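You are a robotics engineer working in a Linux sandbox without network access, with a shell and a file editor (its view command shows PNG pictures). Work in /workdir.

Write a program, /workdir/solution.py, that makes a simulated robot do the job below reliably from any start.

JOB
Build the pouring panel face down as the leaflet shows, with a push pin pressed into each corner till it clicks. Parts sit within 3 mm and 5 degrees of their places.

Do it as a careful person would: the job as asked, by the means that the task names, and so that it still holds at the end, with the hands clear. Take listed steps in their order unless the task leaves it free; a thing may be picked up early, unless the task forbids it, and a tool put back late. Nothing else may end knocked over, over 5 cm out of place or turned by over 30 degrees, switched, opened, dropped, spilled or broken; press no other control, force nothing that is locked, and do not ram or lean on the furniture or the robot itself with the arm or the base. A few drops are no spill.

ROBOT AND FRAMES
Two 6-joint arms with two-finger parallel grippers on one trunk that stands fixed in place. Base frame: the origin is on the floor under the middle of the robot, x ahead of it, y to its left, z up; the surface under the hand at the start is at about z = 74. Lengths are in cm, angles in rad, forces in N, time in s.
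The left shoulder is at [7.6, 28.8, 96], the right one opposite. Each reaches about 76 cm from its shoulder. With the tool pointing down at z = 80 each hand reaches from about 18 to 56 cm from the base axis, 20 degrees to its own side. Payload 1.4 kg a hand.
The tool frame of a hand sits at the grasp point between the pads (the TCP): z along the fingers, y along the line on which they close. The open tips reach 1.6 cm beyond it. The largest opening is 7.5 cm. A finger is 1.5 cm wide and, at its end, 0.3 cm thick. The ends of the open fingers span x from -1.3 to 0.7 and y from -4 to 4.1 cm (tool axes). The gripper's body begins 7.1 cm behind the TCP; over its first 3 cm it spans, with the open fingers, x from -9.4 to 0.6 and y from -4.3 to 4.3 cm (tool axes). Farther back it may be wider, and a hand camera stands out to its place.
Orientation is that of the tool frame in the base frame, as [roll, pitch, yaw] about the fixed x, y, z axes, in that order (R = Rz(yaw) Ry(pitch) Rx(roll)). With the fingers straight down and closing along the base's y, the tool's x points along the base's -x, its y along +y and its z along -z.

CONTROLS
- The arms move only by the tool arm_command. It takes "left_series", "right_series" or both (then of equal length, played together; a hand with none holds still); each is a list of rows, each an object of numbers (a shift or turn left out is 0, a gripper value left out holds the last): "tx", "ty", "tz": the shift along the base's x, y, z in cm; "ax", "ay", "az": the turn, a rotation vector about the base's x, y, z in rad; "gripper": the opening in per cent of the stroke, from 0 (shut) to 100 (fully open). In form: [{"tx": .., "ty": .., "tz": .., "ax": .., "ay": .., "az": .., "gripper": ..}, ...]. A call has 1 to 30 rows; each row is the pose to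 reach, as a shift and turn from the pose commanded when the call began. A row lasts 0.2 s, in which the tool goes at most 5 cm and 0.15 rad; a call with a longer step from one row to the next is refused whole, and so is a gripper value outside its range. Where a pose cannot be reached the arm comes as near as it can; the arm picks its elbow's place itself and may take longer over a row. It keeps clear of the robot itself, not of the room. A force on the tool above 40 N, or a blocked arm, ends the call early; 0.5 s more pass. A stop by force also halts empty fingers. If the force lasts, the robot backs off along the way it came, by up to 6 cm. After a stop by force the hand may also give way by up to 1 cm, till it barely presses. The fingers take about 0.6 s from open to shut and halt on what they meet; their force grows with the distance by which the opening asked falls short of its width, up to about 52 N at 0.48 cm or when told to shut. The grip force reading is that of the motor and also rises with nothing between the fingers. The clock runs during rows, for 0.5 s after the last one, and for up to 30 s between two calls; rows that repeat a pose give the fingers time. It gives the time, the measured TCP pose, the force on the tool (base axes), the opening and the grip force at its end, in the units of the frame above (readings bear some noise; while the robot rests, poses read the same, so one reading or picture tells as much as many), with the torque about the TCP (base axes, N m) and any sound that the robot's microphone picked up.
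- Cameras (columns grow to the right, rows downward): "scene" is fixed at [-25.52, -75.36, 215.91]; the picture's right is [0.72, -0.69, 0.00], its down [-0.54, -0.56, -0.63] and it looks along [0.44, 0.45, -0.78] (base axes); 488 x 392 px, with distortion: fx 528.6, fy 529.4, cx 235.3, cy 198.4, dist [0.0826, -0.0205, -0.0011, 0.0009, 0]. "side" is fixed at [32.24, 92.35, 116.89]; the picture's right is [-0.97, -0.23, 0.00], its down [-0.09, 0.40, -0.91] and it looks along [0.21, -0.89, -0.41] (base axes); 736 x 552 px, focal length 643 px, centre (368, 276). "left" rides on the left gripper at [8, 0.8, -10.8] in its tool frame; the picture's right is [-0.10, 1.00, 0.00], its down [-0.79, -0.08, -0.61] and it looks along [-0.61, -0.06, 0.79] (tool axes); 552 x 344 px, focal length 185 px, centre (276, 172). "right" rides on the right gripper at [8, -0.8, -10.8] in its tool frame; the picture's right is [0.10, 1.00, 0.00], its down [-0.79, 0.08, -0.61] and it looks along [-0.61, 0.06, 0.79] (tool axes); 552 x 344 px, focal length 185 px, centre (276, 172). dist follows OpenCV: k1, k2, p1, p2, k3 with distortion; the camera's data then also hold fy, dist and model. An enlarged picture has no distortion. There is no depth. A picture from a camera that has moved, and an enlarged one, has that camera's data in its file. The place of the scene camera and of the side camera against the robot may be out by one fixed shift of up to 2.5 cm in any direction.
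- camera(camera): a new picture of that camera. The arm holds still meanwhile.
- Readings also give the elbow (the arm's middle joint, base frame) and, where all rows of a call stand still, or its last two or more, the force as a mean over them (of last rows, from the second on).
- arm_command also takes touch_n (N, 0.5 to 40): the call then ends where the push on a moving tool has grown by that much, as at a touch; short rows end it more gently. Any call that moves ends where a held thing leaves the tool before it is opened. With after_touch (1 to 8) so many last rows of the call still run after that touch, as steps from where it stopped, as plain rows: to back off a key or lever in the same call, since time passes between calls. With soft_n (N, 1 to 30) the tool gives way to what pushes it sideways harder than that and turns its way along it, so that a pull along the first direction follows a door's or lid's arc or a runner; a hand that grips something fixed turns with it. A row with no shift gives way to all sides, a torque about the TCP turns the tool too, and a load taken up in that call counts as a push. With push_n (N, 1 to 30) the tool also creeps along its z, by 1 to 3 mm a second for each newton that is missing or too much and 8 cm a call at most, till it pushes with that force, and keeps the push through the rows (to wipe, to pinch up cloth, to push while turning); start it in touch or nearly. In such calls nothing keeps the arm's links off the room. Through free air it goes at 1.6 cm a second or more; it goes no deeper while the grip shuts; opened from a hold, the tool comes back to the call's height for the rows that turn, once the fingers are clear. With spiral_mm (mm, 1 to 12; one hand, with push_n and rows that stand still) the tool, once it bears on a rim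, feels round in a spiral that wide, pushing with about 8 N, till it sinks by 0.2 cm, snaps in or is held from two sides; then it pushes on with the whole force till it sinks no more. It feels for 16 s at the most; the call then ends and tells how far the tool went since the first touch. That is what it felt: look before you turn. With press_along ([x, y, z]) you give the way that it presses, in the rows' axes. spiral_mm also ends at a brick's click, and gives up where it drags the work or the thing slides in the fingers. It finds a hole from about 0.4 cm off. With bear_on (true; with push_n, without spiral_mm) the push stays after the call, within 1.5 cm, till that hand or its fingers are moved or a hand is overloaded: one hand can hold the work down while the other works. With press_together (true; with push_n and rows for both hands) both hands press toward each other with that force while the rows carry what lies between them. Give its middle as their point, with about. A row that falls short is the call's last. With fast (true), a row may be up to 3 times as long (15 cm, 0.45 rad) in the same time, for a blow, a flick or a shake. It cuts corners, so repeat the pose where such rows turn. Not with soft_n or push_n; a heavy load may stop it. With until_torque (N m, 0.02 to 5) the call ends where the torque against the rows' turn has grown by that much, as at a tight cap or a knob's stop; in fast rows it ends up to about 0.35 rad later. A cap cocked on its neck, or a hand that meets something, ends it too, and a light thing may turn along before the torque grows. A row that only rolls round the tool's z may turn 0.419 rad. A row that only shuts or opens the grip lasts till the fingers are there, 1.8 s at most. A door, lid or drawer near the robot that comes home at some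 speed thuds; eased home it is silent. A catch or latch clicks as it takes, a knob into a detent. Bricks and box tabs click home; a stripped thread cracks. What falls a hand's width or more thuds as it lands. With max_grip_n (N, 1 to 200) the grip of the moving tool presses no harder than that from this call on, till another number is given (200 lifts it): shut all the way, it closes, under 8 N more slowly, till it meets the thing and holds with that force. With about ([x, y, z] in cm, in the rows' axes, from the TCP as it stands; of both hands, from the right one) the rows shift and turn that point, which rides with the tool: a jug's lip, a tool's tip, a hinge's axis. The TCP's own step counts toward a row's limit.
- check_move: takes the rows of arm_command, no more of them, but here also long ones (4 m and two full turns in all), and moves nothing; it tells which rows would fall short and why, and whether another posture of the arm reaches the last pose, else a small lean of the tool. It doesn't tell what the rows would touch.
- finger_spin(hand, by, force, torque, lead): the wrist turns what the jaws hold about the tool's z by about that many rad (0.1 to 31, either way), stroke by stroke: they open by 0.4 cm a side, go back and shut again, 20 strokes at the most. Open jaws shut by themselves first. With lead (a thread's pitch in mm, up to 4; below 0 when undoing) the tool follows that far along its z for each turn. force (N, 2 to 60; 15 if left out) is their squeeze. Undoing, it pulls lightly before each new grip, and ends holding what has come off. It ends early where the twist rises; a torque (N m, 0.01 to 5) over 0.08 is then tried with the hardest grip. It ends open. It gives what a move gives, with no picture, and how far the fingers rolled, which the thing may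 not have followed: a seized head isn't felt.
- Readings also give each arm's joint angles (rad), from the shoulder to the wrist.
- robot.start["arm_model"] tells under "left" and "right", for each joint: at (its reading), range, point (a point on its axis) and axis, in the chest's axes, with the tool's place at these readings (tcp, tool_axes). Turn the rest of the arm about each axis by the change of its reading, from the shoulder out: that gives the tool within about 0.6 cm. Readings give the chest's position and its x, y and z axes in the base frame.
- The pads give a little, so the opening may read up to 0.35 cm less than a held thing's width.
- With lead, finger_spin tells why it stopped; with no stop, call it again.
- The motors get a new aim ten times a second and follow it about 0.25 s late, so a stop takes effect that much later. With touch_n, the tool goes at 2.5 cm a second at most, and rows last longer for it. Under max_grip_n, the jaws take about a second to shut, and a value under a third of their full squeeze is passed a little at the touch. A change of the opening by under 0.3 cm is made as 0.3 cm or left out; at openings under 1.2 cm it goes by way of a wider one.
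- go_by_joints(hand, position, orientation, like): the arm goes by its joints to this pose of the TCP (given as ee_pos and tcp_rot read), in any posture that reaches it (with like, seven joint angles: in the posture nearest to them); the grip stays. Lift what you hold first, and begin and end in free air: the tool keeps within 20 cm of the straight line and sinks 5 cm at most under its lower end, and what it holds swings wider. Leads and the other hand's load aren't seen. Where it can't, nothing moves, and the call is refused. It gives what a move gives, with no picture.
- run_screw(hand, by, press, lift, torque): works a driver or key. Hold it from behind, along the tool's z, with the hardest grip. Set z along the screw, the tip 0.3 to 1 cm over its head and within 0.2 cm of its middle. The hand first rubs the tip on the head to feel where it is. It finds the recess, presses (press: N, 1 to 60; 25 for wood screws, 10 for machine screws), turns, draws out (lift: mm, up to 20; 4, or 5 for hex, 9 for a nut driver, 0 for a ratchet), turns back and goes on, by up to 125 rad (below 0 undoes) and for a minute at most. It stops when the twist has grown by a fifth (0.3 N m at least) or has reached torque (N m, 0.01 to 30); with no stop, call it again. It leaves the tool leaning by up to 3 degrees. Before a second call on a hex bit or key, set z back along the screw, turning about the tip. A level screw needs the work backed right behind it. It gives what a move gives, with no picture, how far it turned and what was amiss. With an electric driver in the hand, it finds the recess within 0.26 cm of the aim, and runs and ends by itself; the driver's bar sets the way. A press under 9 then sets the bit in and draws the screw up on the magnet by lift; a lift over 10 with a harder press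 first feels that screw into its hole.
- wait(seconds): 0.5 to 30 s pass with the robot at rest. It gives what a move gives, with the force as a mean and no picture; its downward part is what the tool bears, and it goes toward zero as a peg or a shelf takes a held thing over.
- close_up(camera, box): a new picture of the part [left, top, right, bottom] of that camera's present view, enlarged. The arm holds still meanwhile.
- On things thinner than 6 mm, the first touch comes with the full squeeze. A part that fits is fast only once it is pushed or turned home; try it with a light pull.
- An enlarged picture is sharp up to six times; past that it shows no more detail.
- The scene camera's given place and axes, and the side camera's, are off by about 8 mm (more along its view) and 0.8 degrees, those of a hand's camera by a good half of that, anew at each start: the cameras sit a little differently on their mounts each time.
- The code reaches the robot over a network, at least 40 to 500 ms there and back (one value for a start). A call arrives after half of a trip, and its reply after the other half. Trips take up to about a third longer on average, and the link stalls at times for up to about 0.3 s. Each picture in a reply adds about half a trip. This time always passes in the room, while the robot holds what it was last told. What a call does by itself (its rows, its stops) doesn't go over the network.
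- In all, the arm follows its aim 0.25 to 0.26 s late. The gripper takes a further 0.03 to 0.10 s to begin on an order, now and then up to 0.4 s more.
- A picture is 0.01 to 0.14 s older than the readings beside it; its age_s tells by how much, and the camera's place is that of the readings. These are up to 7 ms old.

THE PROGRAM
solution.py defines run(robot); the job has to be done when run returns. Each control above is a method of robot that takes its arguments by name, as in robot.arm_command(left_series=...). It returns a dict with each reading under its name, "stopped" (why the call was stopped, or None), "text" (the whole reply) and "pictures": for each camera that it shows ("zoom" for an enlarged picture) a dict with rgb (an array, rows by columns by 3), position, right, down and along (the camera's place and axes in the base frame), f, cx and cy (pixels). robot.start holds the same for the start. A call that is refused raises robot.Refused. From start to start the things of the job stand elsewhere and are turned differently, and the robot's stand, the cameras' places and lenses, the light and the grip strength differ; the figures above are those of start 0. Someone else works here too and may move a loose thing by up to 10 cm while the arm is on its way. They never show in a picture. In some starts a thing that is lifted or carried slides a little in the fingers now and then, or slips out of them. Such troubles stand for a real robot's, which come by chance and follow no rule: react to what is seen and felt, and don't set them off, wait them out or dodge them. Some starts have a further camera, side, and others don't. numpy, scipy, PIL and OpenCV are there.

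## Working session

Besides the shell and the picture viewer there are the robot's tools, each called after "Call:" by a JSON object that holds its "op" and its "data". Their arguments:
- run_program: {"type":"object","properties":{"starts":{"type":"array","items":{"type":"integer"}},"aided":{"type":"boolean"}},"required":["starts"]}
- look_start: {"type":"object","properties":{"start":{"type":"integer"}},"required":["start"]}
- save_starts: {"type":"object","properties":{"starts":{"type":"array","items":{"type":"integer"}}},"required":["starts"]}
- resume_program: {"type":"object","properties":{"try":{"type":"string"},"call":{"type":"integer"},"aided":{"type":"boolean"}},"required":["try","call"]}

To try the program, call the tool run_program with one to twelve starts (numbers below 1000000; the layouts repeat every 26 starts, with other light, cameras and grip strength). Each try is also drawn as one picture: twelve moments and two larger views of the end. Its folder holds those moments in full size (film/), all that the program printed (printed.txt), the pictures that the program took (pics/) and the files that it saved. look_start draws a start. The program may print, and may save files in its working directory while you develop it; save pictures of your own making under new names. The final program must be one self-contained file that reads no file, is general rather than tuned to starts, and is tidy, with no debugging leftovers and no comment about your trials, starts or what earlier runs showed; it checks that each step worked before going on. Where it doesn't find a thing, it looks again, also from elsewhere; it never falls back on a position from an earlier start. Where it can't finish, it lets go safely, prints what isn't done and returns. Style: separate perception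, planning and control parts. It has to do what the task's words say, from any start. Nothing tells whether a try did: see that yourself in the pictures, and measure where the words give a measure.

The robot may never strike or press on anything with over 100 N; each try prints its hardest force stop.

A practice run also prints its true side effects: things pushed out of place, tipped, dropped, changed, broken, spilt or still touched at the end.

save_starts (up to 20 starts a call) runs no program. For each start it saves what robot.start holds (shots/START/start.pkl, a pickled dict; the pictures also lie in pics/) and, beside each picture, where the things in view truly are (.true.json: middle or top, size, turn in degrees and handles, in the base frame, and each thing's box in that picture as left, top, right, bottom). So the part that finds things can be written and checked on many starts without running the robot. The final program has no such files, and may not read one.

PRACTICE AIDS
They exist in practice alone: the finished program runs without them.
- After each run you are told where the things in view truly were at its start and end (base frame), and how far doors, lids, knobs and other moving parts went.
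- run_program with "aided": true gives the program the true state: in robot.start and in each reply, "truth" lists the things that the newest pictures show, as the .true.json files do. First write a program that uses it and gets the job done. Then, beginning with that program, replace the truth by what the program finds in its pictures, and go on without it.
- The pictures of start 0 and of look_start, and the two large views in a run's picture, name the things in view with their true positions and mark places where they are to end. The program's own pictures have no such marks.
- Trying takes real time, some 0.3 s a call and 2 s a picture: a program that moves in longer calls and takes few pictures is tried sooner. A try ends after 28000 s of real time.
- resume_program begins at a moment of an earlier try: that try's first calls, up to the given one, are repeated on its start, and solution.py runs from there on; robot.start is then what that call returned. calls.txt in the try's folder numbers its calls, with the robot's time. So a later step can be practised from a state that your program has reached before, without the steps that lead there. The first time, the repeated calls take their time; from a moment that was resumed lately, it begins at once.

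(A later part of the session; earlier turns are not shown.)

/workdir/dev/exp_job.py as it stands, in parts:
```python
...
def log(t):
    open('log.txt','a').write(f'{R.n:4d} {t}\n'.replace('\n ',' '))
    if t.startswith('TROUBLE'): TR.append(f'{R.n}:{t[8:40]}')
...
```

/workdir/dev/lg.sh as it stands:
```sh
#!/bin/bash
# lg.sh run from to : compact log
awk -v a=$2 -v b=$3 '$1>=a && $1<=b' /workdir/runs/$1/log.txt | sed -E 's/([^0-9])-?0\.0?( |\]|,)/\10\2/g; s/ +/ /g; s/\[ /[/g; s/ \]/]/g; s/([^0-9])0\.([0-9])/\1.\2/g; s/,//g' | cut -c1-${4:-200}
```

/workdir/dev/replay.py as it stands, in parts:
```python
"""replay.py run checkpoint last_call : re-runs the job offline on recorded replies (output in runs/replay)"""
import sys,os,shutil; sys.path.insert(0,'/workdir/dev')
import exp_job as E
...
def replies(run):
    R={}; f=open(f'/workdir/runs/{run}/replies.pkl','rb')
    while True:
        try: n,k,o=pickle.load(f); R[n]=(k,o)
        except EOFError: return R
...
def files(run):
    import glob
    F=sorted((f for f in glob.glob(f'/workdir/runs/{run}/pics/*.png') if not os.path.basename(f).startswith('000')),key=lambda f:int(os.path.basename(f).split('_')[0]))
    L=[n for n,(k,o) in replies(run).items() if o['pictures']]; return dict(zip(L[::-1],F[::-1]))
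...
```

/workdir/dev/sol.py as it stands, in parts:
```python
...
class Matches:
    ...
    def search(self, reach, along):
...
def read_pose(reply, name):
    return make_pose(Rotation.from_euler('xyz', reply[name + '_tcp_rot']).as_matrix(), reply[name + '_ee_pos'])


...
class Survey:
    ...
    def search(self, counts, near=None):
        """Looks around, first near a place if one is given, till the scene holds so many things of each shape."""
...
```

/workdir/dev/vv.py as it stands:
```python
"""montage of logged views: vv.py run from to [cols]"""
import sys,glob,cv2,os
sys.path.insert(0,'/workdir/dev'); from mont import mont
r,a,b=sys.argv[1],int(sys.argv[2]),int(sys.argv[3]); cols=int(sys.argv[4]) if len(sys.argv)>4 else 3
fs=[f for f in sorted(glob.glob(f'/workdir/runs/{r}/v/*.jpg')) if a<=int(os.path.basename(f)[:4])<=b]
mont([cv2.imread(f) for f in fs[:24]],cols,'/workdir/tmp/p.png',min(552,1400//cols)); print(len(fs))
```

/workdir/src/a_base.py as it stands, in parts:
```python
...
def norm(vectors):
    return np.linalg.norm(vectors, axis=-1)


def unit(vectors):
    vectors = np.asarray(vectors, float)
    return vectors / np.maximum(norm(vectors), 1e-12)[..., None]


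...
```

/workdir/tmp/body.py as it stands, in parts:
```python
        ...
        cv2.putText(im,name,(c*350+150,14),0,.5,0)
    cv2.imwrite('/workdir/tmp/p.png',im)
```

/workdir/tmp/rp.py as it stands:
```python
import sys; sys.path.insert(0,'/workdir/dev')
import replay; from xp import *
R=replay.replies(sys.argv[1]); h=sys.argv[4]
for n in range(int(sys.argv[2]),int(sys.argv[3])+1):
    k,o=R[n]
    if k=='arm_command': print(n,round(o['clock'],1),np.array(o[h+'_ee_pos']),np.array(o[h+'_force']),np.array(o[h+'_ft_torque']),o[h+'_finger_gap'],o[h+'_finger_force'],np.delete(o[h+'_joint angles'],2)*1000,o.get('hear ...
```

```bash
cd /workdir; cat src/c_fit.py; sed -n 60,135p src/a_base.py
```

```text
# =============================================================== perception

def soft(value, low, high):
    return np.clip((value - low) / (high - low), 0, 1)


def colour_kinds(rgb, gain):
    """How well each colour suits each material, from 0 to 1; gain is what the picture was multiplied by."""
    r, g, b = rgb[..., 0], rgb[..., 1], rgb[..., 2]
    total = r + g + b + 20
    burnt = soft((rgb / gain)[..., :2].min(-1), 200, 235)
    green = soft((g - r) / total, 0.015, 0.06) * soft((g - b) / total, -0.02, 0.01) * (1 - burnt)
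    blue = soft((b - r) / total, 0.08, 0.18) * soft((b - g) / total, 0.02, 0.08)
    warm = soft((r - b) / total, 0.05, 0.13) * (1 - green)
    glare = np.maximum(soft(np.minimum(r, g), 200, 240), burnt)
    grey = (1 - np.maximum(np.maximum(green, blue), warm)) * (1 - glare)
    wood = np.maximum(warm, glare)
    dark = 1 - soft(total, 70, 140)
    kinds = np.ones(rgb.shape[:-1] + (10,), np.float32)
    kinds[..., TABLE] = 0.25 + 0.75 * np.maximum(grey, dark)
    kinds[..., MAT] = 0.05 + 0.95 * np.maximum(green, 0.6 * dark)
    kinds[..., WOOD] = kinds[..., DOWEL] = kinds[..., CHERRY] = 0.03 + 0.97 * wood
    kinds[..., BLUE] = 0.03 + 0.97 * np.maximum(blue, 0.3 * glare)
    return kinds


class Camera:
    """Where a picture was taken from; riders are (shape, pose in the camera's frame)."""

    def __init__(self, pose, riders=()):
        self.pose = pose
        self.riders = list(riders)

    def bodies(self):
        return [Body(shape, self.pose @ pose) for shape, pose in self.riders]


def picture_pose(picture):
    rot = Rotation.from_matrix(np.c_[picture['right'], picture['down'], picture['along']]).as_matrix()
    return make_pose(rot, picture['position'])


class View:
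    """One picture without distortion; several may share a camera."""

    def __init__(self, picture, camera, gain=1.0):
        self.camera = camera
        self.focal = picture['f']
        self.centre = np.array([picture['cx'], picture['cy']]) - 0.5
        self.image = cv2.GaussianBlur(np.float32(picture['rgb']), (0, 0), 0.7)
        self.gain = np.float32(gain)
        self.size = np.array(self.image.shape[1::-1])

    def shrunk(self, times):
        rgb = cv2.resize(self.image, None, fx=1 / times, fy=1 / times, interpolation=cv2.INTER_AREA)
        cx, cy = (self.centre + 0.5) / times
        return View(dict(rgb=rgb, f=self.focal / times, cx=cx, cy=cy), self.camera, self.gain)

    def project(self, points):
        local = carry(inverse(self.camera.pose), points)
        depth = local[..., 2]
        return local[..., :2] / np.maximum(depth, 0.1)[..., None] * self.focal + self.centre, depth

    def rays(self, pixels):
        flat = (np.asarray(pixels, float) - self.centre) / self.focal
        return np.concatenate([flat, np.ones(flat.shape[:-1] + (1,))], -1) @ self.camera.pose[:3, :3].T

    def on_level(self, pixels, height):
        rays, eye = self.rays(pixels), self.camera.pose[:3, 3]
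        return eye + rays * ((height - eye[2]) / np.minimum(rays[..., 2], -1e-3))[..., None]

    def inside(self, pixels, margin=0):
        return np.all((pixels >= margin) & (pixels <= self.size - 1 - margin), axis=-1)

    def colours(self, pixels):
        """The colours at pixels, an array of rows by columns by 2, with the camera's cast taken out."""
        rgb = cv2.remap(self.image, np.float32(pixels), None, cv2.INTER_LINEAR, borderMode=cv2.BORDER_REPLICATE)
        return rgb * self.gain

    def cover(self, bodies):
        """The part of the picture that the bodies take up."""
        mask = np.zeros(self.size[::-1], np.uint8)
        for body in bodies:
            for corners in body.shape.corners:
                local = carry(inverse(self.camera.pose) @ body.pose, corners)
                front, behind = local[local[:, 2] >= 1, None], local[None, local[:, 2] < 1]
                cuts = front + (behind - front) * (front[..., 2:] - 1) / (front[..., 2:] - behind[..., 2:])
                local = np.vstack([front[:, 0], cuts.reshape(-1, 3)])
                if len(local):
                    pixels = local[:, :2] / local[:, 2:] * self.focal + self.centre
                    cv2.fillConvexPoly(mask, cv2.convexHull(np.int32(np.clip(pixels, -3e4, 3e4).round())), 1)
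        return mask


class Matches:
    """The visible edge points of some bodies in one view, with the picture's edges near each."""

    CHOICES = 4

    def __init__(self, view, fitted, scene, reach, step=5.0):
        self.view = view
        eye = view.camera.pose[:3, 3]
        points, tangents, holes, owner = [], [], [], []
        for index, body in enumerate(fitted):
            local_eye = carry(inverse(body.pose), eye)
            p, t, h = body.shape.edge_points(local_eye, step * max(norm(local_eye), 8) / view.focal)
            points.append(carry(body.pose, p))
            tangents.append(t @ body.pose[:3, :3].T)
            holes.append(h)
            owner.append(np.full(len(p), index))
        points, tangents, holes, owner = map(np.concatenate, (points, tangents, holes, owner))
        pixels, depth = view.project(points)
        along = view.project(points + 0.01 * tangents)[0] - pixels
        keep = np.flatnonzero((depth > 2) & view.inside(pixels, 4) & (norm(along) > 0.002 * view.focal / depth))
        scene = list(scene) + view.camera.bodies()
        keep = keep[cast_all(scene, eye, points[keep] - eye, shrink=0.02)[0] > 0.998]
        along = unit(along[keep])
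        across = np.c_[-along[:, 1], along[:, 0]]
        offset = np.maximum(1.2, 0.04 * view.focal / depth[keep])[:, None] * across
        (far0, side0, face0), (far1, side1, face1) = (
            cast_all(scene, eye, view.rays(pixels[keep] + sign * offset)) for sign in (-1, 1))
        seam = (side0 == side1) & (((face0 * face1).sum(1) > 0.95) | (side0 == BLUE)) & ~holes[keep]
        apart = np.abs(np.minimum(far0, 500) - np.minimum(far1, 500)) > 0.6
        good = (side0 != HAND) & (side1 != HAND) & (apart | ~seam)
        self.sides = np.c_[side0, side1][good]
        keep = keep[good]
        self.points, self.pixels, self.owner, self.holes = points[keep], pixels[keep], owner[keep], holes[keep]
        self.sides[self.holes] = HOLE
        self.across = across[good]
        self.trust = np.where(seam[good], 0.3, 1.0)
        local = carry(inverse(view.camera.pose), self.points)
        slope = np.c_[self.across, -(self.across * local[:, :2]).sum(1) / local[:, 2]]
        self.gradient = view.focal / local[:, 2:] * slope @ view.camera.pose[:3, :3].T
        self.offsets = self.weights = np.zeros((0, self.CHOICES))
        if len(keep):
            self.search(int(np.ceil(reach)) + 3, along[good])

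    def search(self, reach, along):
        steps = np.arange(-reach, reach + 1)
        line = self.pixels[:, None] + steps[:, None] * self.across[:, None]
        strips = [self.view.colours(line + k * along[:, None]) for k in (-1.5, 0, 1.5)]
        rgb = sum(strips) / 3
        slope = np.zeros_like(rgb)
        slope[:, 1:-1] = (rgb[:, 2:] - rgb[:, :-2]) / 2
        steep, change = norm(slope), norm(slope / np.sqrt(rgb + 8)) / 2
        skew = norm(np.sqrt(strips[2] + 8) - np.sqrt(strips[0] + 8)) / 3
        kinds = colour_kinds(rgb, self.view.gain)
        rows = np.arange(len(rgb))
        suits = np.zeros_like(change)
        suits[:, 2:-2] = kinds[rows, :-4, self.sides[:, 0]] * kinds[rows, 4:, self.sides[:, 1]]
        before, after = np.roll(steep, 1, 1), np.roll(steep, -1, 1)
        peak = (steep > before) & (steep >= after) & self.view.inside(line, 1)
        weight = peak * suits * change ** 2 / (change ** 2 + 0.25 ** 2) * soft(change - skew, 0, 0.6 * change + 1e-6)
        weight *= soft(change, 0.05, 0.12)
        fine = steps + 0.5 * (before - after) / np.minimum(before - 2 * steep + after, -1e-6)
        best = np.argsort(-weight, axis=1)[:, :self.CHOICES]
        self.offsets = np.clip(np.take_along_axis(fine, best, 1), -reach, reach)
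        self.weights = np.take_along_axis(weight, best, 1)

    def pull(self, pose, mask=True):
        """How the edge points move across their edges, in pixels, with a step of pose."""
        rows = np.c_[self.gradient, np.cross(self.points - pose[:3, 3], self.gradient)]
        return rows * np.broadcast_to(mask, len(rows))[:, None]


def spread(shift, turn, lift=None, tilt=None):
    """A pose's covariance: sideways shift, turn about z, and shift along z and tilt where they differ."""
    lift, tilt = shift if lift is None else lift, turn if tilt is None else tilt
    return np.diag(np.square([shift, shift, lift, tilt, tilt, turn]))


def lying(shift, turn):
    return spread(shift, turn, 0.003, 0.0003)


def spread_in(frame, shifts, turns, pose):
    """The covariance of a pose that may shift along and turn about the axes of another frame."""
    axes = frame[:3, :3]
    slope = np.block([[axes, np.cross(axes.T, pose[:3, 3] - frame[:3, 3]).T], [0 * axes, axes]]) * np.r_[shifts, turns]
    return slope @ slope.T


class Fit:
    """Moves cameras and bodies till the bodies' edges lie on those in the pictures.

    free maps each camera or body that may move to the covariance of its present pose.
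    """

    PIXEL_NOISE = 1.0
    CLUTTER = 0.12

    def __init__(self, views, fitted, scene, free, reach, guesses=0):
        self.views, self.fitted, self.scene = views, list(fitted), scene
        self.things = list(free)
        self.prior = np.zeros((6 * len(free),) * 2)
        for k, thing in enumerate(self.things):
            self.prior[6 * k:6 * k + 6, 6 * k:6 * k + 6] = np.linalg.inv(free[thing])
        self.moved = np.zeros(len(self.prior))
        while True:
            last = reach <= 3
            self.measure(reach, 5.0 if reach < 8 else 8.0)
            step = self.solve(reach, guesses)
            for k, thing in enumerate(self.things):
                thing.pose = nudged(thing.pose, step[6 * k:6 * k + 6])
            self.moved += step
            if last:
                break
            reach, guesses = max(3, reach / 2.5), 0
        miss = self.offsets - (self.rows @ step)[:, None]
        self.agree = (soft(self.weights, 0.05, 0.4) * np.exp(-0.5 * (miss / 0.9) ** 2)).max(1, initial=0)
        self.covariance = np.linalg.inv(self.information)

    def measure(self, reach, step):
        self.matches = [Matches(view, self.fitted, self.scene, reach, step) for view in self.views]
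        blocks = []
        for match in self.matches:
            row = []
            for thing in self.things:
                if isinstance(thing, Camera):
                    row.append(-match.pull(thing.pose, thing is match.view.camera))
                else:
                    moves = np.array([thing in (body, body.base) for body in self.fitted])
                    row.append(match.pull(thing.pose, moves[match.owner]))
            blocks.append(np.hstack(row))
        self.rows = np.vstack(blocks)
        for name in ('offsets', 'weights', 'trust', 'owner', 'holes'):
            setattr(self, name, np.concatenate([getattr(match, name) for match in self.matches]))

    def likeness(self, step, blur):
        miss = self.offsets - (self.rows @ step)[:, None]
        return self.weights * np.exp(-0.5 * (miss / blur) ** 2)

    def merit(self, step, blur):
        total = self.moved + step
        return self.trust @ np.log(self.CLUTTER + self.likeness(step, blur).sum(1)) - total @ self.prior @ total

    def descend(self, step, blur):
        while True:
            blur = max(blur, 0.6)
            for _ in range(2):
                like = self.likeness(step, blur)
                like *= (self.trust / (self.CLUTTER + like.sum(1)))[:, None] / max(blur, self.PIXEL_NOISE) ** 2
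                self.information = self.prior + self.rows.T @ (self.rows * like.sum(1)[:, None])
                step = np.linalg.solve(self.information,
                                       self.rows.T @ (like * self.offsets).sum(1) - self.prior @ self.moved)
            if blur <= 0.6:
                return step
            blur /= 1.35

    def solve(self, reach, guesses):
        still = np.zeros(len(self.prior))
        found = [self.descend(still, blur) for blur in (reach / 2, reach / 6)]
        if guesses and len(self.rows):
            draws = np.random.default_rng(0).multivariate_normal(still, np.linalg.inv(self.prior), guesses)
            found += self.descend_from(draws, reach / 6, 6)
            found += self.descend_from(self.slides(self.best_of(found), reach), max(reach / 20, 1), 3)
        return self.best_of(found)

    def descend_from(self, steps, blur, count):
        return [self.descend(step, blur) for step in sorted(steps, key=lambda step: -self.merit(step, blur))[:count]]

    def best_of(self, steps):
        return self.descend(max(steps, key=lambda step: self.merit(step, 0.9)), 0.6)

    def slides(self, step, reach):
        """Steps either way from step, along the direction that the edges matched so far leave most open."""
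        way = eigh(self.rows.T @ self.rows, self.information)[1][:, -1]
        return step + np.outer(np.linspace(-reach, reach, 41), way / max(np.abs(self.rows @ way).max(), 1e-6))

    def support(self, *bodies):
        """The share of these bodies' (or all) visible edges that the pictures show, and how many points that is."""
        mine = self.trust * np.isin(self.owner, [self.fitted.index(body) for body in bodies or self.fitted])
        return float(mine @ self.agree / max(mine.sum(), 1)), float(mine @ self.agree)

    def doubt(self, thing):
        k = 6 * self.things.index(thing)
        return self.covariance[k:k + 6, k:k + 6]


def align(views, scene, free, slack, fitted=None):
    """A fit that looks for edges up to slack cm from where they are expected."""
    bodies = fitted or list(free)
    reaches = [max(slack * view.focal / max(norm(view.camera.pose[:3, 3] - body.middle), 12) for body in bodies)
               for view in views]
    if max(reaches) > 50:
        small = [view.shrunk(reach / 30) if reach > 30 else view for view, reach in zip(views, reaches)]
        Fit(small, bodies, scene, free, 30, guesses=80)
        return Fit(views, bodies, scene, free, 7.5)
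    return Fit(views, bodies, scene, free, max(*reaches, 6), guesses=80)


def flat_pose(x, y, z, yaw=0.0):
    return make_pose(rot_z(yaw), np.stack(np.broadcast_arrays(x, y, z), -1))


def inverse(pose):
    rot = pose[..., :3, :3].swapaxes(-1, -2)
    return make_pose(rot, -(rot @ pose[..., :3, 3:])[..., 0])


def carry(pose, points):
    at = pose[..., None, :3, 3] if pose.ndim > 2 and np.ndim(points) > 1 else pose[..., :3, 3]
    return np.asarray(points, float) @ pose[..., :3, :3].swapaxes(-1, -2) + at


def shifted(pose, by):
    return make_pose(pose[..., :3, :3], pose[..., :3, 3] + by)


def raised(pose, by):
    return shifted(pose, np.multiply.outer(by, UP))


def nudged(pose, step):
    """The pose shifted by step[:3] and turned about its own origin by step[3:]."""
    return make_pose(rot_of(step[3:]) @ pose[..., :3, :3], pose[..., :3, 3] + step[:3])


def swung(pose, middle, angle):
    """The pose turned about the upright through a point."""
    return make_pose(rot_z(angle), middle) @ shifted(pose, -middle)


def step_between(old, new):
    turn = vector_of(new[..., :3, :3] @ old[..., :3, :3].swapaxes(-1, -2))
    return np.concatenate([new[..., :3, 3] - old[..., :3, 3], turn], -1)


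def yaw_of(pose):
    return np.arctan2(pose[..., 1, 0], pose[..., 0, 0])


def wrap(angle):
    return (angle + np.pi) % (2 * np.pi) - np.pi


def norm(vectors):
    return np.linalg.norm(vectors, axis=-1)


def unit(vectors):
    vectors = np.asarray(vectors, float)
    return vectors / np.maximum(norm(vectors), 1e-12)[..., None]


def angle_between(a, b):
    return np.arccos(np.clip((unit(a) * unit(b)).sum(-1), -1, 1))


def turn_onto(a, b):
    """The smallest rotation that takes direction a to direction b."""
    return rot_of(unit(np.cross(a, b)) * angle_between(a, b))


def rolled(pose, toward):
    """The pose turned about its own z till its y is as near as it can be to a direction."""
    x, y, _ = toward @ pose[:3, :3]
    return pose @ make_pose(rot_z(np.arctan2(-x, y)))


def grid(*axes):
    """Every combination of the axes' values, as one flat array for each axis."""
    return [axis.ravel() for axis in np.meshgrid(*axes, indexing='ij')]
```

```bash
cd /workdir; export OMP_NUM_THREADS=1 OPENBLAS_NUM_THREADS=1; cat > tmp/cam.py <<'E'
"""cam.py run from to [max]: montage of the plain camera pictures"""
import sys; sys.path.insert(0,'/workdir/dev')
import replay; from xp import *
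run,a,b=sys.argv[1],int(sys.argv[2]),int(sys.argv[3])
R=replay.replies(run); ims=[]
for n,(k,o) in R.items():
    if a<=n<=b and k=='camera':
        im=cv2.imread(replay.files(run)[n]); im=cv2.resize(im,(460,287)); cv2.putText(im,str(n),(3,14),0,0.5,(0,255,255),1); ims.append(im)
ims=ims[:int(sys.argv[4]) if len(sys.argv)>4 else 9]
while len(ims)%3: ims.append(0*ims[0])
cv2.imwrite('/workdir/tmp/p.png',np.vstack([np.hstack(ims[i:i+3]) for i in range(0,len(ims),3)]))
E
python3 tmp/cam.py 040_start17 385 530 30; python3 - <<'E'
import cv2,numpy as np
im=cv2.imread('/workdir/tmp/p.png'); t=lambda k: im[k//3*287:k//3*287+287,k%3*460:k%3*460+460]
cv2.imwrite('/workdir/tmp/p.png',np.vstack([np.hstack([t(k) for k in r]) for r in ((0,1,3),(24,25,26))]))
E
```

```text
(no output)
```

View /workdir/tmp/p.png

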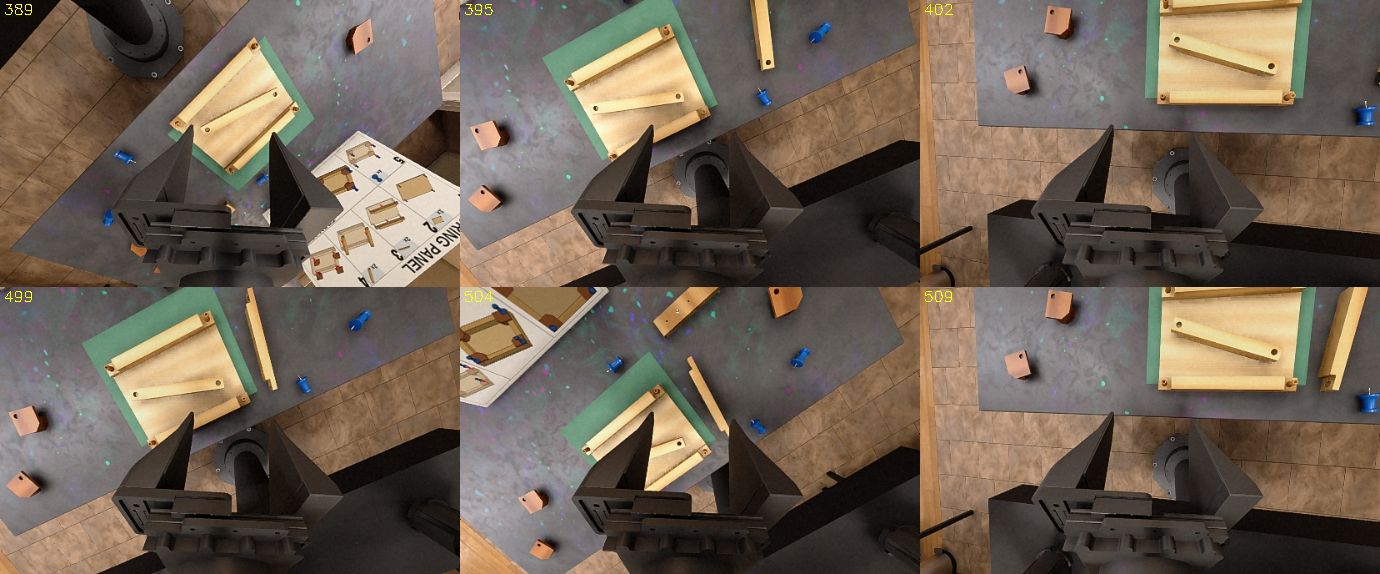

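```bash
cd /workdir; cat tmp/slips.py; python3 - <<'E'
import glob,re
import numpy as np
for f in sorted(glob.glob('/workdir/runs/03[1-9]*/log.txt')+glob.glob('/workdir/runs/04*/log.txt')):
    cur=None; out=[]; n={}
    for l in open(f):
        m=re.search(r' pick (long|short|corner|push|rake)',l)
        if m: cur=m[1][0]; n[cur]=n.get(cur,0)+1; first=True
        m=re.search(r'load ([\d./]+) .*slip \[(.*?)\]',l)
        if m:
            s=np.array(m[2].split(),float); r=[float(x) for x in m[1].split('/')]
            if r[-1]-0.1>max(r[:-1]) and len(r)>1: out.append(f'{l.split()[0]}{cur}:{np.linalg.norm(s[:3]):.1f}/{np.degrees(np.linalg.norm(s[3:])):.0f}')
        if 'TROUBLE' in l and 'left the tool' in l: out.append(f'{l.split()[0]}{cur}:DROP')
    if sum(n.values())>3: print(f.split('/')[3],''.join(f'{k}{v}' for k,v in n.items()),' '.join(out))
E
```

```text
import glob,re,sys
for f in sorted(glob.glob('/workdir/runs/0[3-9]*/log.txt')):
    last=''
    for l in open(f):
        w=l.split()
        if len(w)<3: continue
        if w[1] in('pick','mount','lay','fetch'): last=' '.join(w[1:5])
        if 'left the tool' in l and w[1]=='!': print(f.split('/')[-2],w[0],last,'LEFT TOOL')
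        if w[1]=='load' and '/' in w[2]:
            s=[float(v) for v in w[2].split('/')]
            if s[-1]-max(s[:-1])>0.1: print(f.split('/')[-2],w[0],last,w[2],re.sub(r'\s+',' ',re.search(r'slip (\[.*?\])',l).group(1)))
031_start18 l2s3c4p5 159l:0.4/1 186l:0.5/6
031_start4 l4s2c4p2 91l:DROP 175l:0.8/6 292s:0.0/0 307s:0.3/2 358s:0.3/1 524c:0.0/1 628c:0.1/2
031_start7 l2s2c4p7 299s:0.3/3 313s:0.2/5 316s:0.1/1 511c:0.0/1
031_start8 l2s2c4p8 421c:0.4/3 865p:1.7/2
037_start0 r1l1s2c4p4 512c:0.1/2
037_start1 r1l1s2c4p5 145r:0.6/3 332s:0.2/2 504c:0.0/1
037_start12 r3s2c5p4 574c:0.1/1
037_start17 l3r2c6p2 158l:DROP 181l:0.5/2 190l:0.3/2 825p:1.9/0
037_start19 r3l1 246r:0.5/3
037_start4 l2s2 244s:1.9/14 271s:0.3/3
037_start7 l2s3c4p7 
037_start9 r1l1s2c4p7 611c:0.1/2
040_start0 r1l1s2c4p8 508c:0.0/1
040_start1 l2s2c5p7 276s:0.5/7
040_start12 r1l2s2c5p4 
040_start13 r1l2s3c5p7 109r:0.4/3 160r:1.2/7 330l:0.3/2 482s:DROP 724c:0.0/1
040_start17 l2r1s1 241r:0.4/4 384r:DROP 495s:DROP
040_start19 r3l1s2c5p1 791c:0.1/1 951c:0.2/6 1067p:0.2/2 1109p:0.4/8 1114p:0.4/9 1147p:0.5/12
040_start20 l2r1s3c5p8 280r:0.7/5 484c:0.0/1 487c:0.0/1 736c:0.2/6 780p:0.0/1 784p:0.0/1
040_start22 r1l2s2c5p5 554c:0.6/11 631c:0.0/1 683c:0.1/2 784p:0.0/1 808p:0.0/1
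040_start4 l3s2c4p8 86l:DROP 255s:0.1/4 316s:0.3/4 507c:0.1/2 580c:0.0/1 640c:0.0/1 689c:0.0/1
```

```bash
cd /workdir; export OMP_NUM_THREADS=1 OPENBLAS_NUM_THREADS=1; python3 tmp/rp.py 040_start12 618 629 left | cut -c1-150; dev/lg.sh 040_start19 80 610 150 | grep -e fetch -e pick -e ' lay' -e mount -e pull -e ' panel \.'
```

```text
618 920.5 [47.13 28.71 76.83] [ 0.7 -0.1  1.8] [0.01 0.02 0.01] 4.19 0.1 [   3.  803. 1557.  658. 1527.  101.] 
619 922.2 [47.06 28.71 76.76] [0.7 0.5 1.6] [ 0.05  0.14 -0.02] 2.34 55.2 [   2.  805. 1557.  660. 1525.  101.] 
620 923.3 [47.04 28.67 76.75] [ 1.9 -0.4  1.7] [0.07 0.22 0.04] 2.34 55.1 [   3.  801. 1564.  651. 1525.  101.] 
621 924.5 [46.99 28.67 76.74] [ 4.4 -0.2  2.3] [0.06 0.22 0.01] 2.34 54.6 [   3.  787. 1590.  627. 1525.  101.] 
622 925.6 [46.89 28.6  76.75] [ 5.8 -0.7  1.9] [0.04 0.24 0.  ] 2.34 55.0 [   5.  778. 1606.  611. 1527.  101.] 
623 926.8 [46.71 28.57 76.75] [4.5 1.5 0. ] [-0.05  0.17 -0.04] 2.34 55.4 [   7.  766. 1627.  593. 1531.  105.] 
624 927.9 [46.47 28.64 76.77] [ 9.1 -0.5  0.1] [-0.05  0.22  0.01] 2.34 55.2 [   7.  757. 1644.  585. 1534.  105.] 
625 929.0 [46.42 28.59 76.74] [6.2 0.9 0.9] [-0.13 -0.03  0.14] 2.34 55.1 [   9.  756. 1646.  585. 1534.  106.] 
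626 931.4 [46.66 28.59 76.79] [-0.6  0.6 -0.4] [-0.02 -0.05 -0.04] 2.34 54.9 [   9.  756. 1646.  576. 1536.  110.] 
627 933.1 [46.55 28.55 76.78] [-0.1 -0.6 -0.2] [-0.01 -0.05 -0.02] 4.22 0.1 [   9.  756. 1646.  579. 1536.  110.] 
628 935.2 [46.31 28.55 81.55] [-0.5 -0.4 -1.9] [ 0.02 -0.02 -0.02] 4.22 0.1 [  10.  674. 1578.  750. 1536.  110.] 
 95 fetch corner block [75.2 2.8 75.] by [-8. 8.9 0] bar x [.73 .65 -.21] z [-.5 .71 .49]
 151 fetch push pin [77.7 -10.4 75.1] by [-2.7 -1.2 0] bar x [.4 -.91 -.1] z [-.77 -.4 .5]
 179 fetch push pin [77. -10.8 75.2] by [-2.7 -1.2 0] bar x [.4 -.91 -.1] z [-.77 -.4 .5]
 209 fetch push pin [75.7 -10.9 75.2] by [-2.7 -1.2 0] bar x [.4 -.91 -.1] z [-.77 -.4 .5]
 238 fetch push pin [75.1 -11.3 75.1] by [-.9 -9. 0] bar x [.97 -.1 -.21] z [.19 .85 .49]
 284 mount long bar left cost 1.9 from [51. 8. 89.] to [45. 17. 75.] relay False q [.11 .6 1.94 .5 1.13 -1.47]
 315 pull left from [53.88 16.93] to [49.81 17.06]
 317 panel .88 at [53.87 17.13 74.95] -.4
 347 panel .87 at [50.11 16.88 75.01] -.1
 347 pick rake left for [array([75. -19. 75.])]
 363 fetch push pin [74.7 -18.9 75.2] by [-.6 -6. 0] bar x [.97 -.1 -.21] z [.23 .62 .75]
 403 fetch push pin [72.8 -23.3 75.2] by [.3 -3. 0] bar x [.95 .1 -.31] z [.12 .78 .61]
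 434 fetch push pin [72.9 -23.8 75.1] by [-.9 -9. 0] bar x [.95 -.1 -.31] z [.24 .85 .48]
 483 lay long bar left cost 2.8 from [30. 56. 92.] to [58. 38. 74.] relay True q [-.24 .54 2.37 -.6 1.4 -.16]
 494 pick long bar left cost .1 from [58. 38. 75.] to [59. 17. 75.] relay False q [.15 1.12 .93 1.01 1.3 -1.42]
 516 mount long bar left cost .1 from [58. 37. 79.] to [59. 17. 75.] relay False q [.15 1.12 .93 1.01 1.31 -1.43]
 546 pick rake left for [array([71. 11. 75.])]
 562 fetch corner block [71.2 11.2 75.1] by [-4.5 7.8 0] bar x [.82 .48 -.31] z [-.02 .57 .82]
 610 lay short bar left cost 3.5 from [56. 31. 87.] to [52. 16. 75.] relay True q [.02 .88 1.43 .86 .96 -1.69]
```

```bash
cd /workdir; dev/lg.sh 040_start22 580 760 130 | cut -c1-130 | grep -v -e 'load' | head -42; echo; dev/lg.sh 040_start4 483 690 130 | grep -v -e 'load' | head -44;  python3 dev/vv.py 040_start22 582 640 4
```

```text
 580 grip 5.5 of 5.6 miss [-.03 -.04 -.08] z [.03 .08 -1.] y [-.94 .35 0]
 582 mount corner block left cost 1.7 from [48. 6. 80.] to [40. 17. 75.] relay False q [.46 .65 1.77 .69 1.5 -1.13]
 598 entry [[-.14 .04 .65]] joint 1 way [-.51 .25 -1.]
 603 plunged [[-.17 .05 .42]]
 605 down [[-.09 .03 .3]]
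 606 seen [[.06 .11 .45]]
 607 down [[.06 .1 .42]]
 608 seen [[.05 .1 .53]]
 622 entry [[.02 .09 .8]] joint 1 way [-.52 .25 -1.]
 628 plunged [[-.02 .17 .45]]
 630 down [[0 .23 .41]]
 631 seen [[.09 .15 .63]]
 644 entry [[-.02 .19 .82]] joint 1 way [-.52 .25 -1.]
 650 plunged [[.02 .18 .52]]
 651 down [[.02 .17 .5]]
 652 seen [[.12 .16 .66]]
 673 entry [[-.04 .3 .73]] joint 1 way [-.52 .25 -1.]
 678 plunged [[-.06 .32 .59]]
 699 entry [[-.11 .21 .79]] joint 1 way [-.53 .24 -1.]
 704 plunged [[-.11 .18 .65]]
 705 TROUBLE the corner block does not go on its dowel
 706 mount corner block left cost 3.7 from [40. 17. 82.] to [40. 17. 75.] relay False q [.44 .62 1.83 .63 1.45 -1.14]
 722 entry [[-.1 .11 .65]] joint 1 way [-.52 .24 -1.]
 727 plunged [[-.12 .1 .5]]
 729 down [[-.07 .1 .37]]
 730 seen [[.09 .15 .56]]
 750 entry [[-.02 .03 .85]] joint 1 way [-.52 .24 -1.]
 756 plunged [[0 .02 .55]]

 483 mount corner block right cost 1.8 from [42. -29. 80.] to [35. 2. 75.] relay False q [.89 .88 1.33 .87 1.49 -.68]
 499 entry [[-.14 -.11 .66]] joint 1 way [-.3 -.37 -1.]
 504 plunged [[-.11 -.12 .33]]
 506 down [[-.12 -.08 .25]]
 507 seen [[.05 -.2 .53]]
 508 down [[-.01 -.17 .42]]
 509 seen [[.02 -.17 .49]]
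 510 down [[0 -.15 .48]]
 511 seen [[.08 -.28 .52]]
 524 entry [[0 -.11 .65]] joint 1 way [-.31 -.37 -1.]
 529 plunged [[0 -.17 .32]]
 531 down [[.01 -.14 .27]]
 532 seen [[.03 -.17 .49]]
 533 down [[.03 -.16 .46]]
 534 seen [[.05 -.18 .53]]
 535 down [[.02 -.17 .51]]
 536 seen [[.05 -.19 .52]]
 554 entry [[-.07 -.02 .75]] joint 1 way [-.31 -.37 -1.]
 559 plunged [[-.04 -.15 .43]]
 561 down [[-.07 -.11 .37]]
 562 seen [[.08 -.19 .53]]
 572 entry [[.04 -.1 .7]] joint 1 way [-.31 -.37 -1.]
 577 plunged [[.04 -.19 .39]]
 579 down [[.06 -.2 .32]]
 580 seen [[.09 -.27 .6]]
 602 entry [[-.14 -.14 .81]] joint 1 way [-.31 -.37 -1.]
 608 plunged [[-.12 -.12 .39]]
 610 down [[-.14 -.09 .34]]
 611 seen [[.05 -.18 .57]]
 612 TROUBLE the corner block does not go on its dowel
 613 mount corner block right cost 3.7 from [34. 2. 82.] to [35. 2. 75.] relay False q [.89 .83 1.42 .78 1.46 -.69]
 632 entry [[-.09 -.11 .66]] joint 1 way [-.31 -.37 -1.]
 637 plunged [[-.08 -.07 .37]]
 639 down [[-.07 -.07 .33]]
 640 seen [[.07 -.24 .61]]
 653 entry [[.02 -.07 .74]] joint 1 way [-.31 -.37 -1.]
 658 plunged [[0 -.19 .41]]
 660 down [[.01 -.16 .39]]
 661 seen [[.08 -.22 .58]]
 676 entry [[.02 .08 .81]] joint 1 way [-.31 -.37 -1.]
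 682 plunged [[-.06 -.07 .36]]
 684 down [[-.07 -.05 .32]]
 685 seen [[.04 -.02 .52]]
 686 down [[.04 -.01 .48]]
8
```

View /workdir/tmp/p.png

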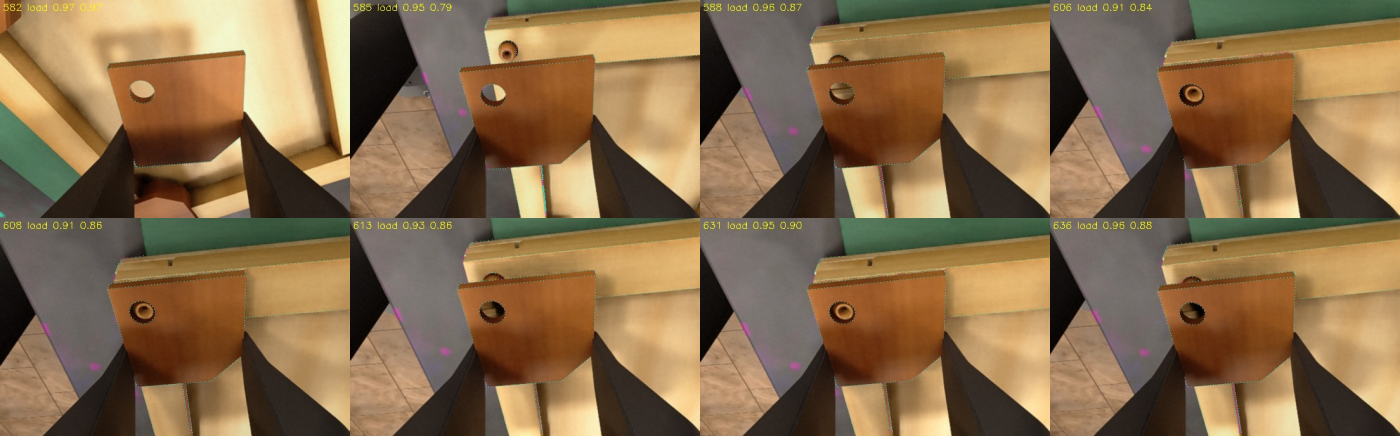

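```bash
cd /workdir; export OMP_NUM_THREADS=1 OPENBLAS_NUM_THREADS=1; cat > tmp/crop.py <<'E'
import sys; sys.path.insert(0,'/workdir/dev')
import replay,cv2,numpy as np,glob
ims=[]
for run,ns,box in (('040_start22',(606,631,652,730),(150,70,400,260)),('040_start4',(507,509,536,685),None)):
    for n in ns:
        im=cv2.imread(glob.glob(f'/workdir/runs/{run}/v/{n:04d}_*')[0]); 
        h,w=im.shape[:2]; l,t,r,b=[int(v*w/552) for v in (box or (150,70,400,260))]
        ims.append(cv2.resize(im[t:b,l:r],(350,266),interpolation=cv2.INTER_CUBIC))
cv2.imwrite('/workdir/tmp/p.png',np.vstack([np.hstack(ims[:4]),np.hstack(ims[4:])]))
E
python3 tmp/crop.py; dev/lg.sh 040_start22 582 760 130 | grep -e 'load' -e inspect | head -20;  dev/lg.sh 040_start4 483 720 130 | grep -e 'load' -e inspect | sed -n '1,6p;$p'; python3 tmp/rp.py 040_start22 596 609 left | cut -c1-110
```

```text
 582 load .97/.97/.98 all .97 gap 5.5 slip [.11 -.02 -.02 0 0 0] 
 585 load .95/.95 all .79 gap 5.5 slip [0 0 -.01 0 0 0] panel [.12 .08 .15]
 588 load .96/.96 all .87 gap 5.5 slip [.01 0 -.01 0 0 0] panel [-.11 -.1 -.15]
 606 load .91/.95 all .84 gap 5.5 slip [-.02 -.01 .01 0 0 0] panel [-.03 -.02 -.08]
 608 load .91/.96 all .86 gap 5.5 slip [-.01 -.01 .01 0 0 0] panel [-.01 -.04 .03]
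 613 load .93/.97 all .86 gap 5.5 slip [-.02 -.01 .01 0 0 0] panel [.06 .01 .12]
 631 load .83/.95 all .90 gap 5.5 slip [.03 -.02 -.03 .01 .02 -.01] panel [0 .16 -.11]
 636 load .96/.95 all .88 gap 5.48 slip [-.01 0 0 0 0 0] panel [-.03 -.1 .14]
 652 load .93/.95 all .85 gap 5.48 slip [-.01 -.01 .01 0 0 0] panel [-.1 -.01 -.13]
 657 load .94/.96 all .88 gap 5.48 slip [-.02 -.01 .01 0 0 0] panel [.1 -.03 .14]
 683 load .70/.98 all .88 gap 5.48 slip [.05 -.02 -.05 .01 .04 0] panel [-.06 .01 -.03]
 709 load .95/.96 all .79 gap 5.48 slip [-.01 -.01 .01 0 0 0] panel [.02 .29 .1]
 712 load .95/.96 all .84 gap 5.48 slip [-.01 -.01 .01 0 0 0] panel [-.04 -.08 -.13]
 730 load .95/.97 all .84 gap 5.48 slip [-.01 -.01 0 0 0 0] panel [-.03 .03 -.11]
 734 load .95/.97 all .87 gap 5.48 slip [-.01 -.01 .01 0 0 0] panel [-.01 -.12 .13]
 483 load .98/.98/.98 all .98 gap 5.49 slip [.02 -.04 0 0 0 0] 
 486 load .97/.97 all .80 gap 5.49 slip [-.01 -.01 .02 0 0 0] panel [.01 -.09 .03]
 489 load .96/.97 all .90 gap 5.49 slip [0 -.01 .01 0 0 0] panel [.01 .04 -.15]
 507 load .66/.93 all .89 gap 5.49 slip [.06 0 -.05 0 .04 0] panel [-.15 .1 -.1]
 509 load .96/.97 all .91 gap 5.49 slip [0 0 -0 -0 -0 -0] panel [-.1 .07 .02]
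 511 load .96/.97 all .90 gap 5.49 slip [0 .01 0 0 0 0] panel [.03 .05 -.03]
 718 load .93/.93 all .80 gap 5.47 slip [.01 .01 -.01 0 0 0] panel [.12 .04 -.12]
596 922.6 [40.65 15.81 78.64] [-0.1 -0.2 -1.1] [ 0.04 -0.12 -0.03] 5.5 53.7 [  461.   634.  1782.   693.  1494
597 923.8 [40.65 15.91 78.73] [ 1.8 -1.  -1.8] [ 0.   -0.07  0.04] 5.5 53.8 [  459.   630.  1782.   696.  1494
598 924.9 [40.66 15.92 78.82] [ 1.5 -1.1 -1.4] [ 0.01 -0.08 -0.01] 5.5 53.8 [  459.   628.  1782.   698.  1494
599 925.8 [40.63 15.92 78.8 ] [-0.9 -1.1 -0.9] [ 0.   -0.01  0.  ] 5.5 53.6 [  459.   628.  1782.   698.  1494
600 926.8 [40.62 15.93 78.87] [-3.4  2.6  1. ] [-0.02 -0.05 -0.01] 5.5 53.1 [  457.   630.  1777.   707.  1494
601 927.7 [40.65 15.91 78.83] [-0.2 -1.5  0.9] [ 0.05 -0.03 -0.01] 5.5 53.8 [  457.   630.  1778.   702.  1494
602 928.7 [40.63 15.96 78.68] [-1.8  0.8  2.1] [ 0.05  0.01 -0.01] 5.5 54.3 [  457.   634.  1778.   702.  1491
603 929.6 [40.65 15.93 78.57] [-2.2  0.5  3.4] [ 0.06 -0.02  0.  ] 5.5 53.6 [  457.   639.  1773.   703.  1491
604 930.7 [40.71 15.86 78.48] [ 0.6 -1.1  4.9] [0.03 0.11 0.  ] 5.5 54.1 [  457.   642.  1773.   700.  1491. -
605 931.9 [40.72 15.89 78.45] [-0.1  0.2  5.7] [0.03 0.16 0.04] 5.5 53.7 [  457.   642.  1773.   698.  1491. -
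607 933.9 [40.7  15.82 78.44] [ 2.4 -0.9  9.2] [-0.01  0.36 -0.1 ] 5.5 53.9 [  459.   637.  1784.   684.  1494
609 936.5 [40.6  15.87 79.21] [-0.2 -0.4 -2.5] [-0.04 -0.07  0.03] 5.5 53.9 [  459.   620.  1778.   709.  1494
```

View /workdir/tmp/p.png

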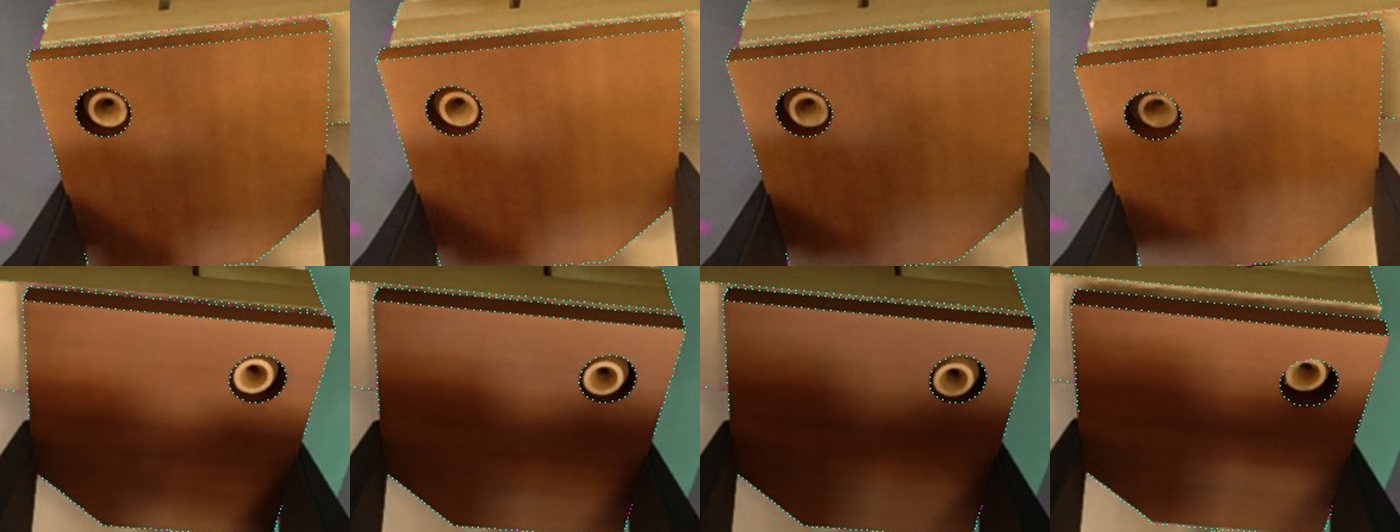

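```bash
cd /workdir; cp -r src tmp/src_v5; cat dev/ed.py; sed -n 1,58p src/a_base.py; sed -n 1,40p src/e_kinematics.py | grep -n -A12 'def tool_pose'; grep -n -A10 'def tool_pose' src/*.py | head -14; cat dev/plansim2.py
```

```text
def sub(f,a,b):
    f='/workdir/src/'+f if '/' not in f else f; s=open(f).read(); assert s.count(a)==1,(f,s.count(a),a); open(f,'w').write(s.replace(a,b))
def between(f,a,b,new):
    f='/workdir/src/'+f if '/' not in f else f; s=open(f).read(); assert s.count(a)==1,(f,s.count(a),a); i=s.index(a); j=len(s) if b is None else s.index(b,i); open(f,'w').write(s[:i]+new+s[j:])
"""Builds the pouring panel: long bars, short bars, corner blocks, push pins.

Geometry     poses and the shapes of the parts
Perception   finds parts and fits their edges in the pictures
Kinematics   the arms, and what their readings leave out
Planning     grasps, free places and clear paths
Control      moves, grips and presses
Job          the steps of the leaflet, each checked before the next

Lengths are in cm, angles in rad, forces in N; poses are 4 x 4 matrices, or stacks of them.
"""
import collections
import contextlib
import functools
import itertools

import cv2
import numpy as np
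from scipy.linalg import eigh
from scipy.optimize import least_squares
from scipy.spatial import ConvexHull
from scipy.spatial.transform import Rotation


class Trouble(Exception):
    """A step did not go as planned."""


# ================================================================= geometry

UP = np.array([0.0, 0.0, 1.0])
DEG = np.pi / 180


def rot_about(axis, angle):
    a, b = (axis + 1) % 3, (axis + 2) % 3
    rot = np.zeros(np.shape(angle) + (3, 3))
    rot[..., axis, axis] = 1
    rot[..., a, a] = rot[..., b, b] = np.cos(angle)
    rot[..., b, a] = np.sin(angle)
    rot[..., a, b] = -rot[..., b, a]
    return rot


rot_x, rot_y, rot_z = (functools.partial(rot_about, axis) for axis in range(3))


def rot_of(vector):
    return cv2.Rodrigues(np.array(vector, float))[0]


def vector_of(rot):
    return Rotation.from_matrix(rot.reshape(-1, 3, 3)).as_rotvec().reshape(rot.shape[:-1])


def make_pose(rot=np.eye(3), at=(0, 0, 0)):
    pose = np.zeros(np.broadcast_shapes(rot.shape[:-2], np.shape(at)[:-1]) + (4, 4))
    pose[..., :3, :3], pose[..., :3, 3], pose[..., 3, 3] = rot, at, 1
22:def tool_pose(at, yaw=0.0, lean=0.0):
23-    """Fingers down and the camera behind them, facing yaw; lean swings the fingers that way."""
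24-    return make_pose(rot_z(yaw) @ rot_y(-lean) @ np.diag([-1.0, 1.0, -1.0]), at)
25-
26-
27-class Arm:
28-    """One arm: as its motors see it (frames, solve), and as it truly stands (links, tool, motors_for)."""
29-
30-    def __init__(self, name, start):
31-        model = start['arm_model'][name]
32-        self.name = name
33-        self.side = -1 if name == 'left' else 1
34-        self.low, self.high = np.delete(model['range'], 2, axis=0).T
src/e_kinematics.py:22:def tool_pose(at, yaw=0.0, lean=0.0):
src/e_kinematics.py-23-    """Fingers down and the camera behind them, facing yaw; lean swings the fingers that way."""
src/e_kinematics.py-24-    return make_pose(rot_z(yaw) @ rot_y(-lean) @ np.diag([-1.0, 1.0, -1.0]), at)
src/e_kinematics.py-25-
src/e_kinematics.py-26-
src/e_kinematics.py-27-class Arm:
src/e_kinematics.py-28-    """One arm: as its motors see it (frames, solve), and as it truly stands (links, tool, motors_for)."""
src/e_kinematics.py-29-
src/e_kinematics.py-30-    def __init__(self, name, start):
src/e_kinematics.py-31-        model = start['arm_model'][name]
src/e_kinematics.py-32-        self.name = name
from plansim import *
for s in map(int,sys.argv[1:]):
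    sc=scene_of(s,np.random.default_rng(s)); H=[Hand(F,n) for n in('right','left')]; P=Planner(sc,H); t0=time.time()
    for b in sc.things: b.pose=shifted(b.pose,(0.8,0,0))
    far=lambda p:min(norm((p.middle-h.arm.root)[:2]) for h in H)
    S=P.stranded(); out=f'{s} t{time.time()-t0:.0f} '+str([(p.shape.name[:4],round(far(p))) for p in S])
    for shape in BARS:
      for rep in range(2):
        S=P.stranded(); st=S and P.stroke(sc.loose(shape),S)
        if not st: break
        m=st.move; g=m.grasp.pose; out+=f'\n  | {shape.name[:1]}{m.hand.name[0]} x{abs(g[0,3]):.0f} lean{np.degrees(np.arcsin(-g[0,2]*np.sign(g[0,3]))):.0f} t{time.time()-t0:.0f}'
        for it in range(5):
            st.part.pose=shifted(st.part.pose,st.shift); out+=f' {st.part.shape.name[:1]}{st.shift[:2].round().astype(int)}>{far(st.part):.0f} roll{np.degrees(np.arcsin(st.start[2,1])):.0f} slope{np.degrees(np.arcsin(st.start[2,0])):.0f} c{st.cost:.1f}'
            st=P.best_stroke(m.part,P.stranded(),[m])
            if not st: break
    print(out,'LEFT',[(p.shape.name[:4],round(far(p))) for p in P.stranded()],round(time.time()-t0),flush=True)
```

```bash
cd /workdir; export OMP_NUM_THREADS=1 OPENBLAS_NUM_THREADS=1; cat > tmp/t2.py <<'E'
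import sys,glob,re; sys.path.insert(0,'/workdir/dev')
import replay; from xp import *
np.set_printoptions(precision=2,suppress=True,linewidth=150)
rows={}
for f in sorted(glob.glob('/workdir/runs/037*/log.txt')+glob.glob('/workdir/runs/040*/log.txt')):
    run=f.split('/')[3]; R=replay.replies(run); cur=None
    for l in open(f):
        m=re.search(r'mount (\w+) \w+ (left|right)',l)
        if m: cur,hand=m[1],m[2]; fresh=False
        if ' entry ' in l: fresh=True
        m=re.search(r'load .* panel \[(.*?)\]',l)
        if m: shift=np.array(m[1].split(),float); n=int(l.split()[0])
        if ' seen ' in l and fresh:
            fresh=False; k=n
            while hand+'_ee_pos' not in R[k][1]: k-=1
            P=read_pose(R[k][1],hand); cam=unit((P[:3,:3]@(8,0,-10.8))*(1,1,0)); out=unit((P[:3,3]-(7.6,28.8*(1 if hand=='left' else -1),0))*(1,1,0))
            z=max(v[2] for v in eval(l.split('seen')[1]))
            rows.setdefault(cur,[]).append((shift@cam,shift@np.cross(UP,cam),shift[2],shift@out,shift@np.cross(UP,out),z))
for k,v in rows.items():
    v=np.array(v); print(k,len(v),'mean',v.mean(0),'sd',v.std(0))
v=np.array(rows['corner'])
for sel,name in ((v[:,5]<0.38,'on'),(v[:,5]>=0.38,'off')): print(name,sel.sum(),v[sel].mean(0),v[sel].std(0))
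E
python3 tmp/t2.py
```

```text
Traceback (most recent call last):
  File "/workdir/tmp/t2.py", line 17, in <module>
    z=max(v[2] for v in eval(l.split('seen')[1]))
                        ~~~~^^^^^^^^^^^^^^^^^^^^
  File "<string>", line 1
    in the fingers
    ^^
SyntaxError: invalid syntax
```

```bash
cd /workdir; export OMP_NUM_THREADS=1 OPENBLAS_NUM_THREADS=1; sed -i "s/if ' seen ' in l and fresh/if ' seen [' in l and fresh/" tmp/t2.py; python3 tmp/t2.py
```

```text
long 34 mean [ 0.04  0.01 -0.03 -0.03  0.01  0.05] sd [0.06 0.05 0.05 0.05 0.06 0.24]
short 36 mean [ 0.01  0.03 -0.05 -0.01 -0.01  0.21] sd [0.17 0.07 0.07 0.17 0.07 0.39]
corner 81 mean [-0.01 -0.01 -0.09 -0.    0.03  0.31] sd [0.1  0.07 0.07 0.06 0.11 0.18]
push 49 mean [-0.01 -0.02 -0.05  0.    0.03  0.95] sd [0.06 0.07 0.04 0.05 0.08 0.11]
on 49 [-0.02 -0.02 -0.06  0.01  0.02  0.18] [0.1  0.08 0.07 0.06 0.11 0.1 ]
off 32 [ 0.01  0.   -0.12 -0.02  0.03  0.51] [0.08 0.07 0.06 0.04 0.09 0.08]
```

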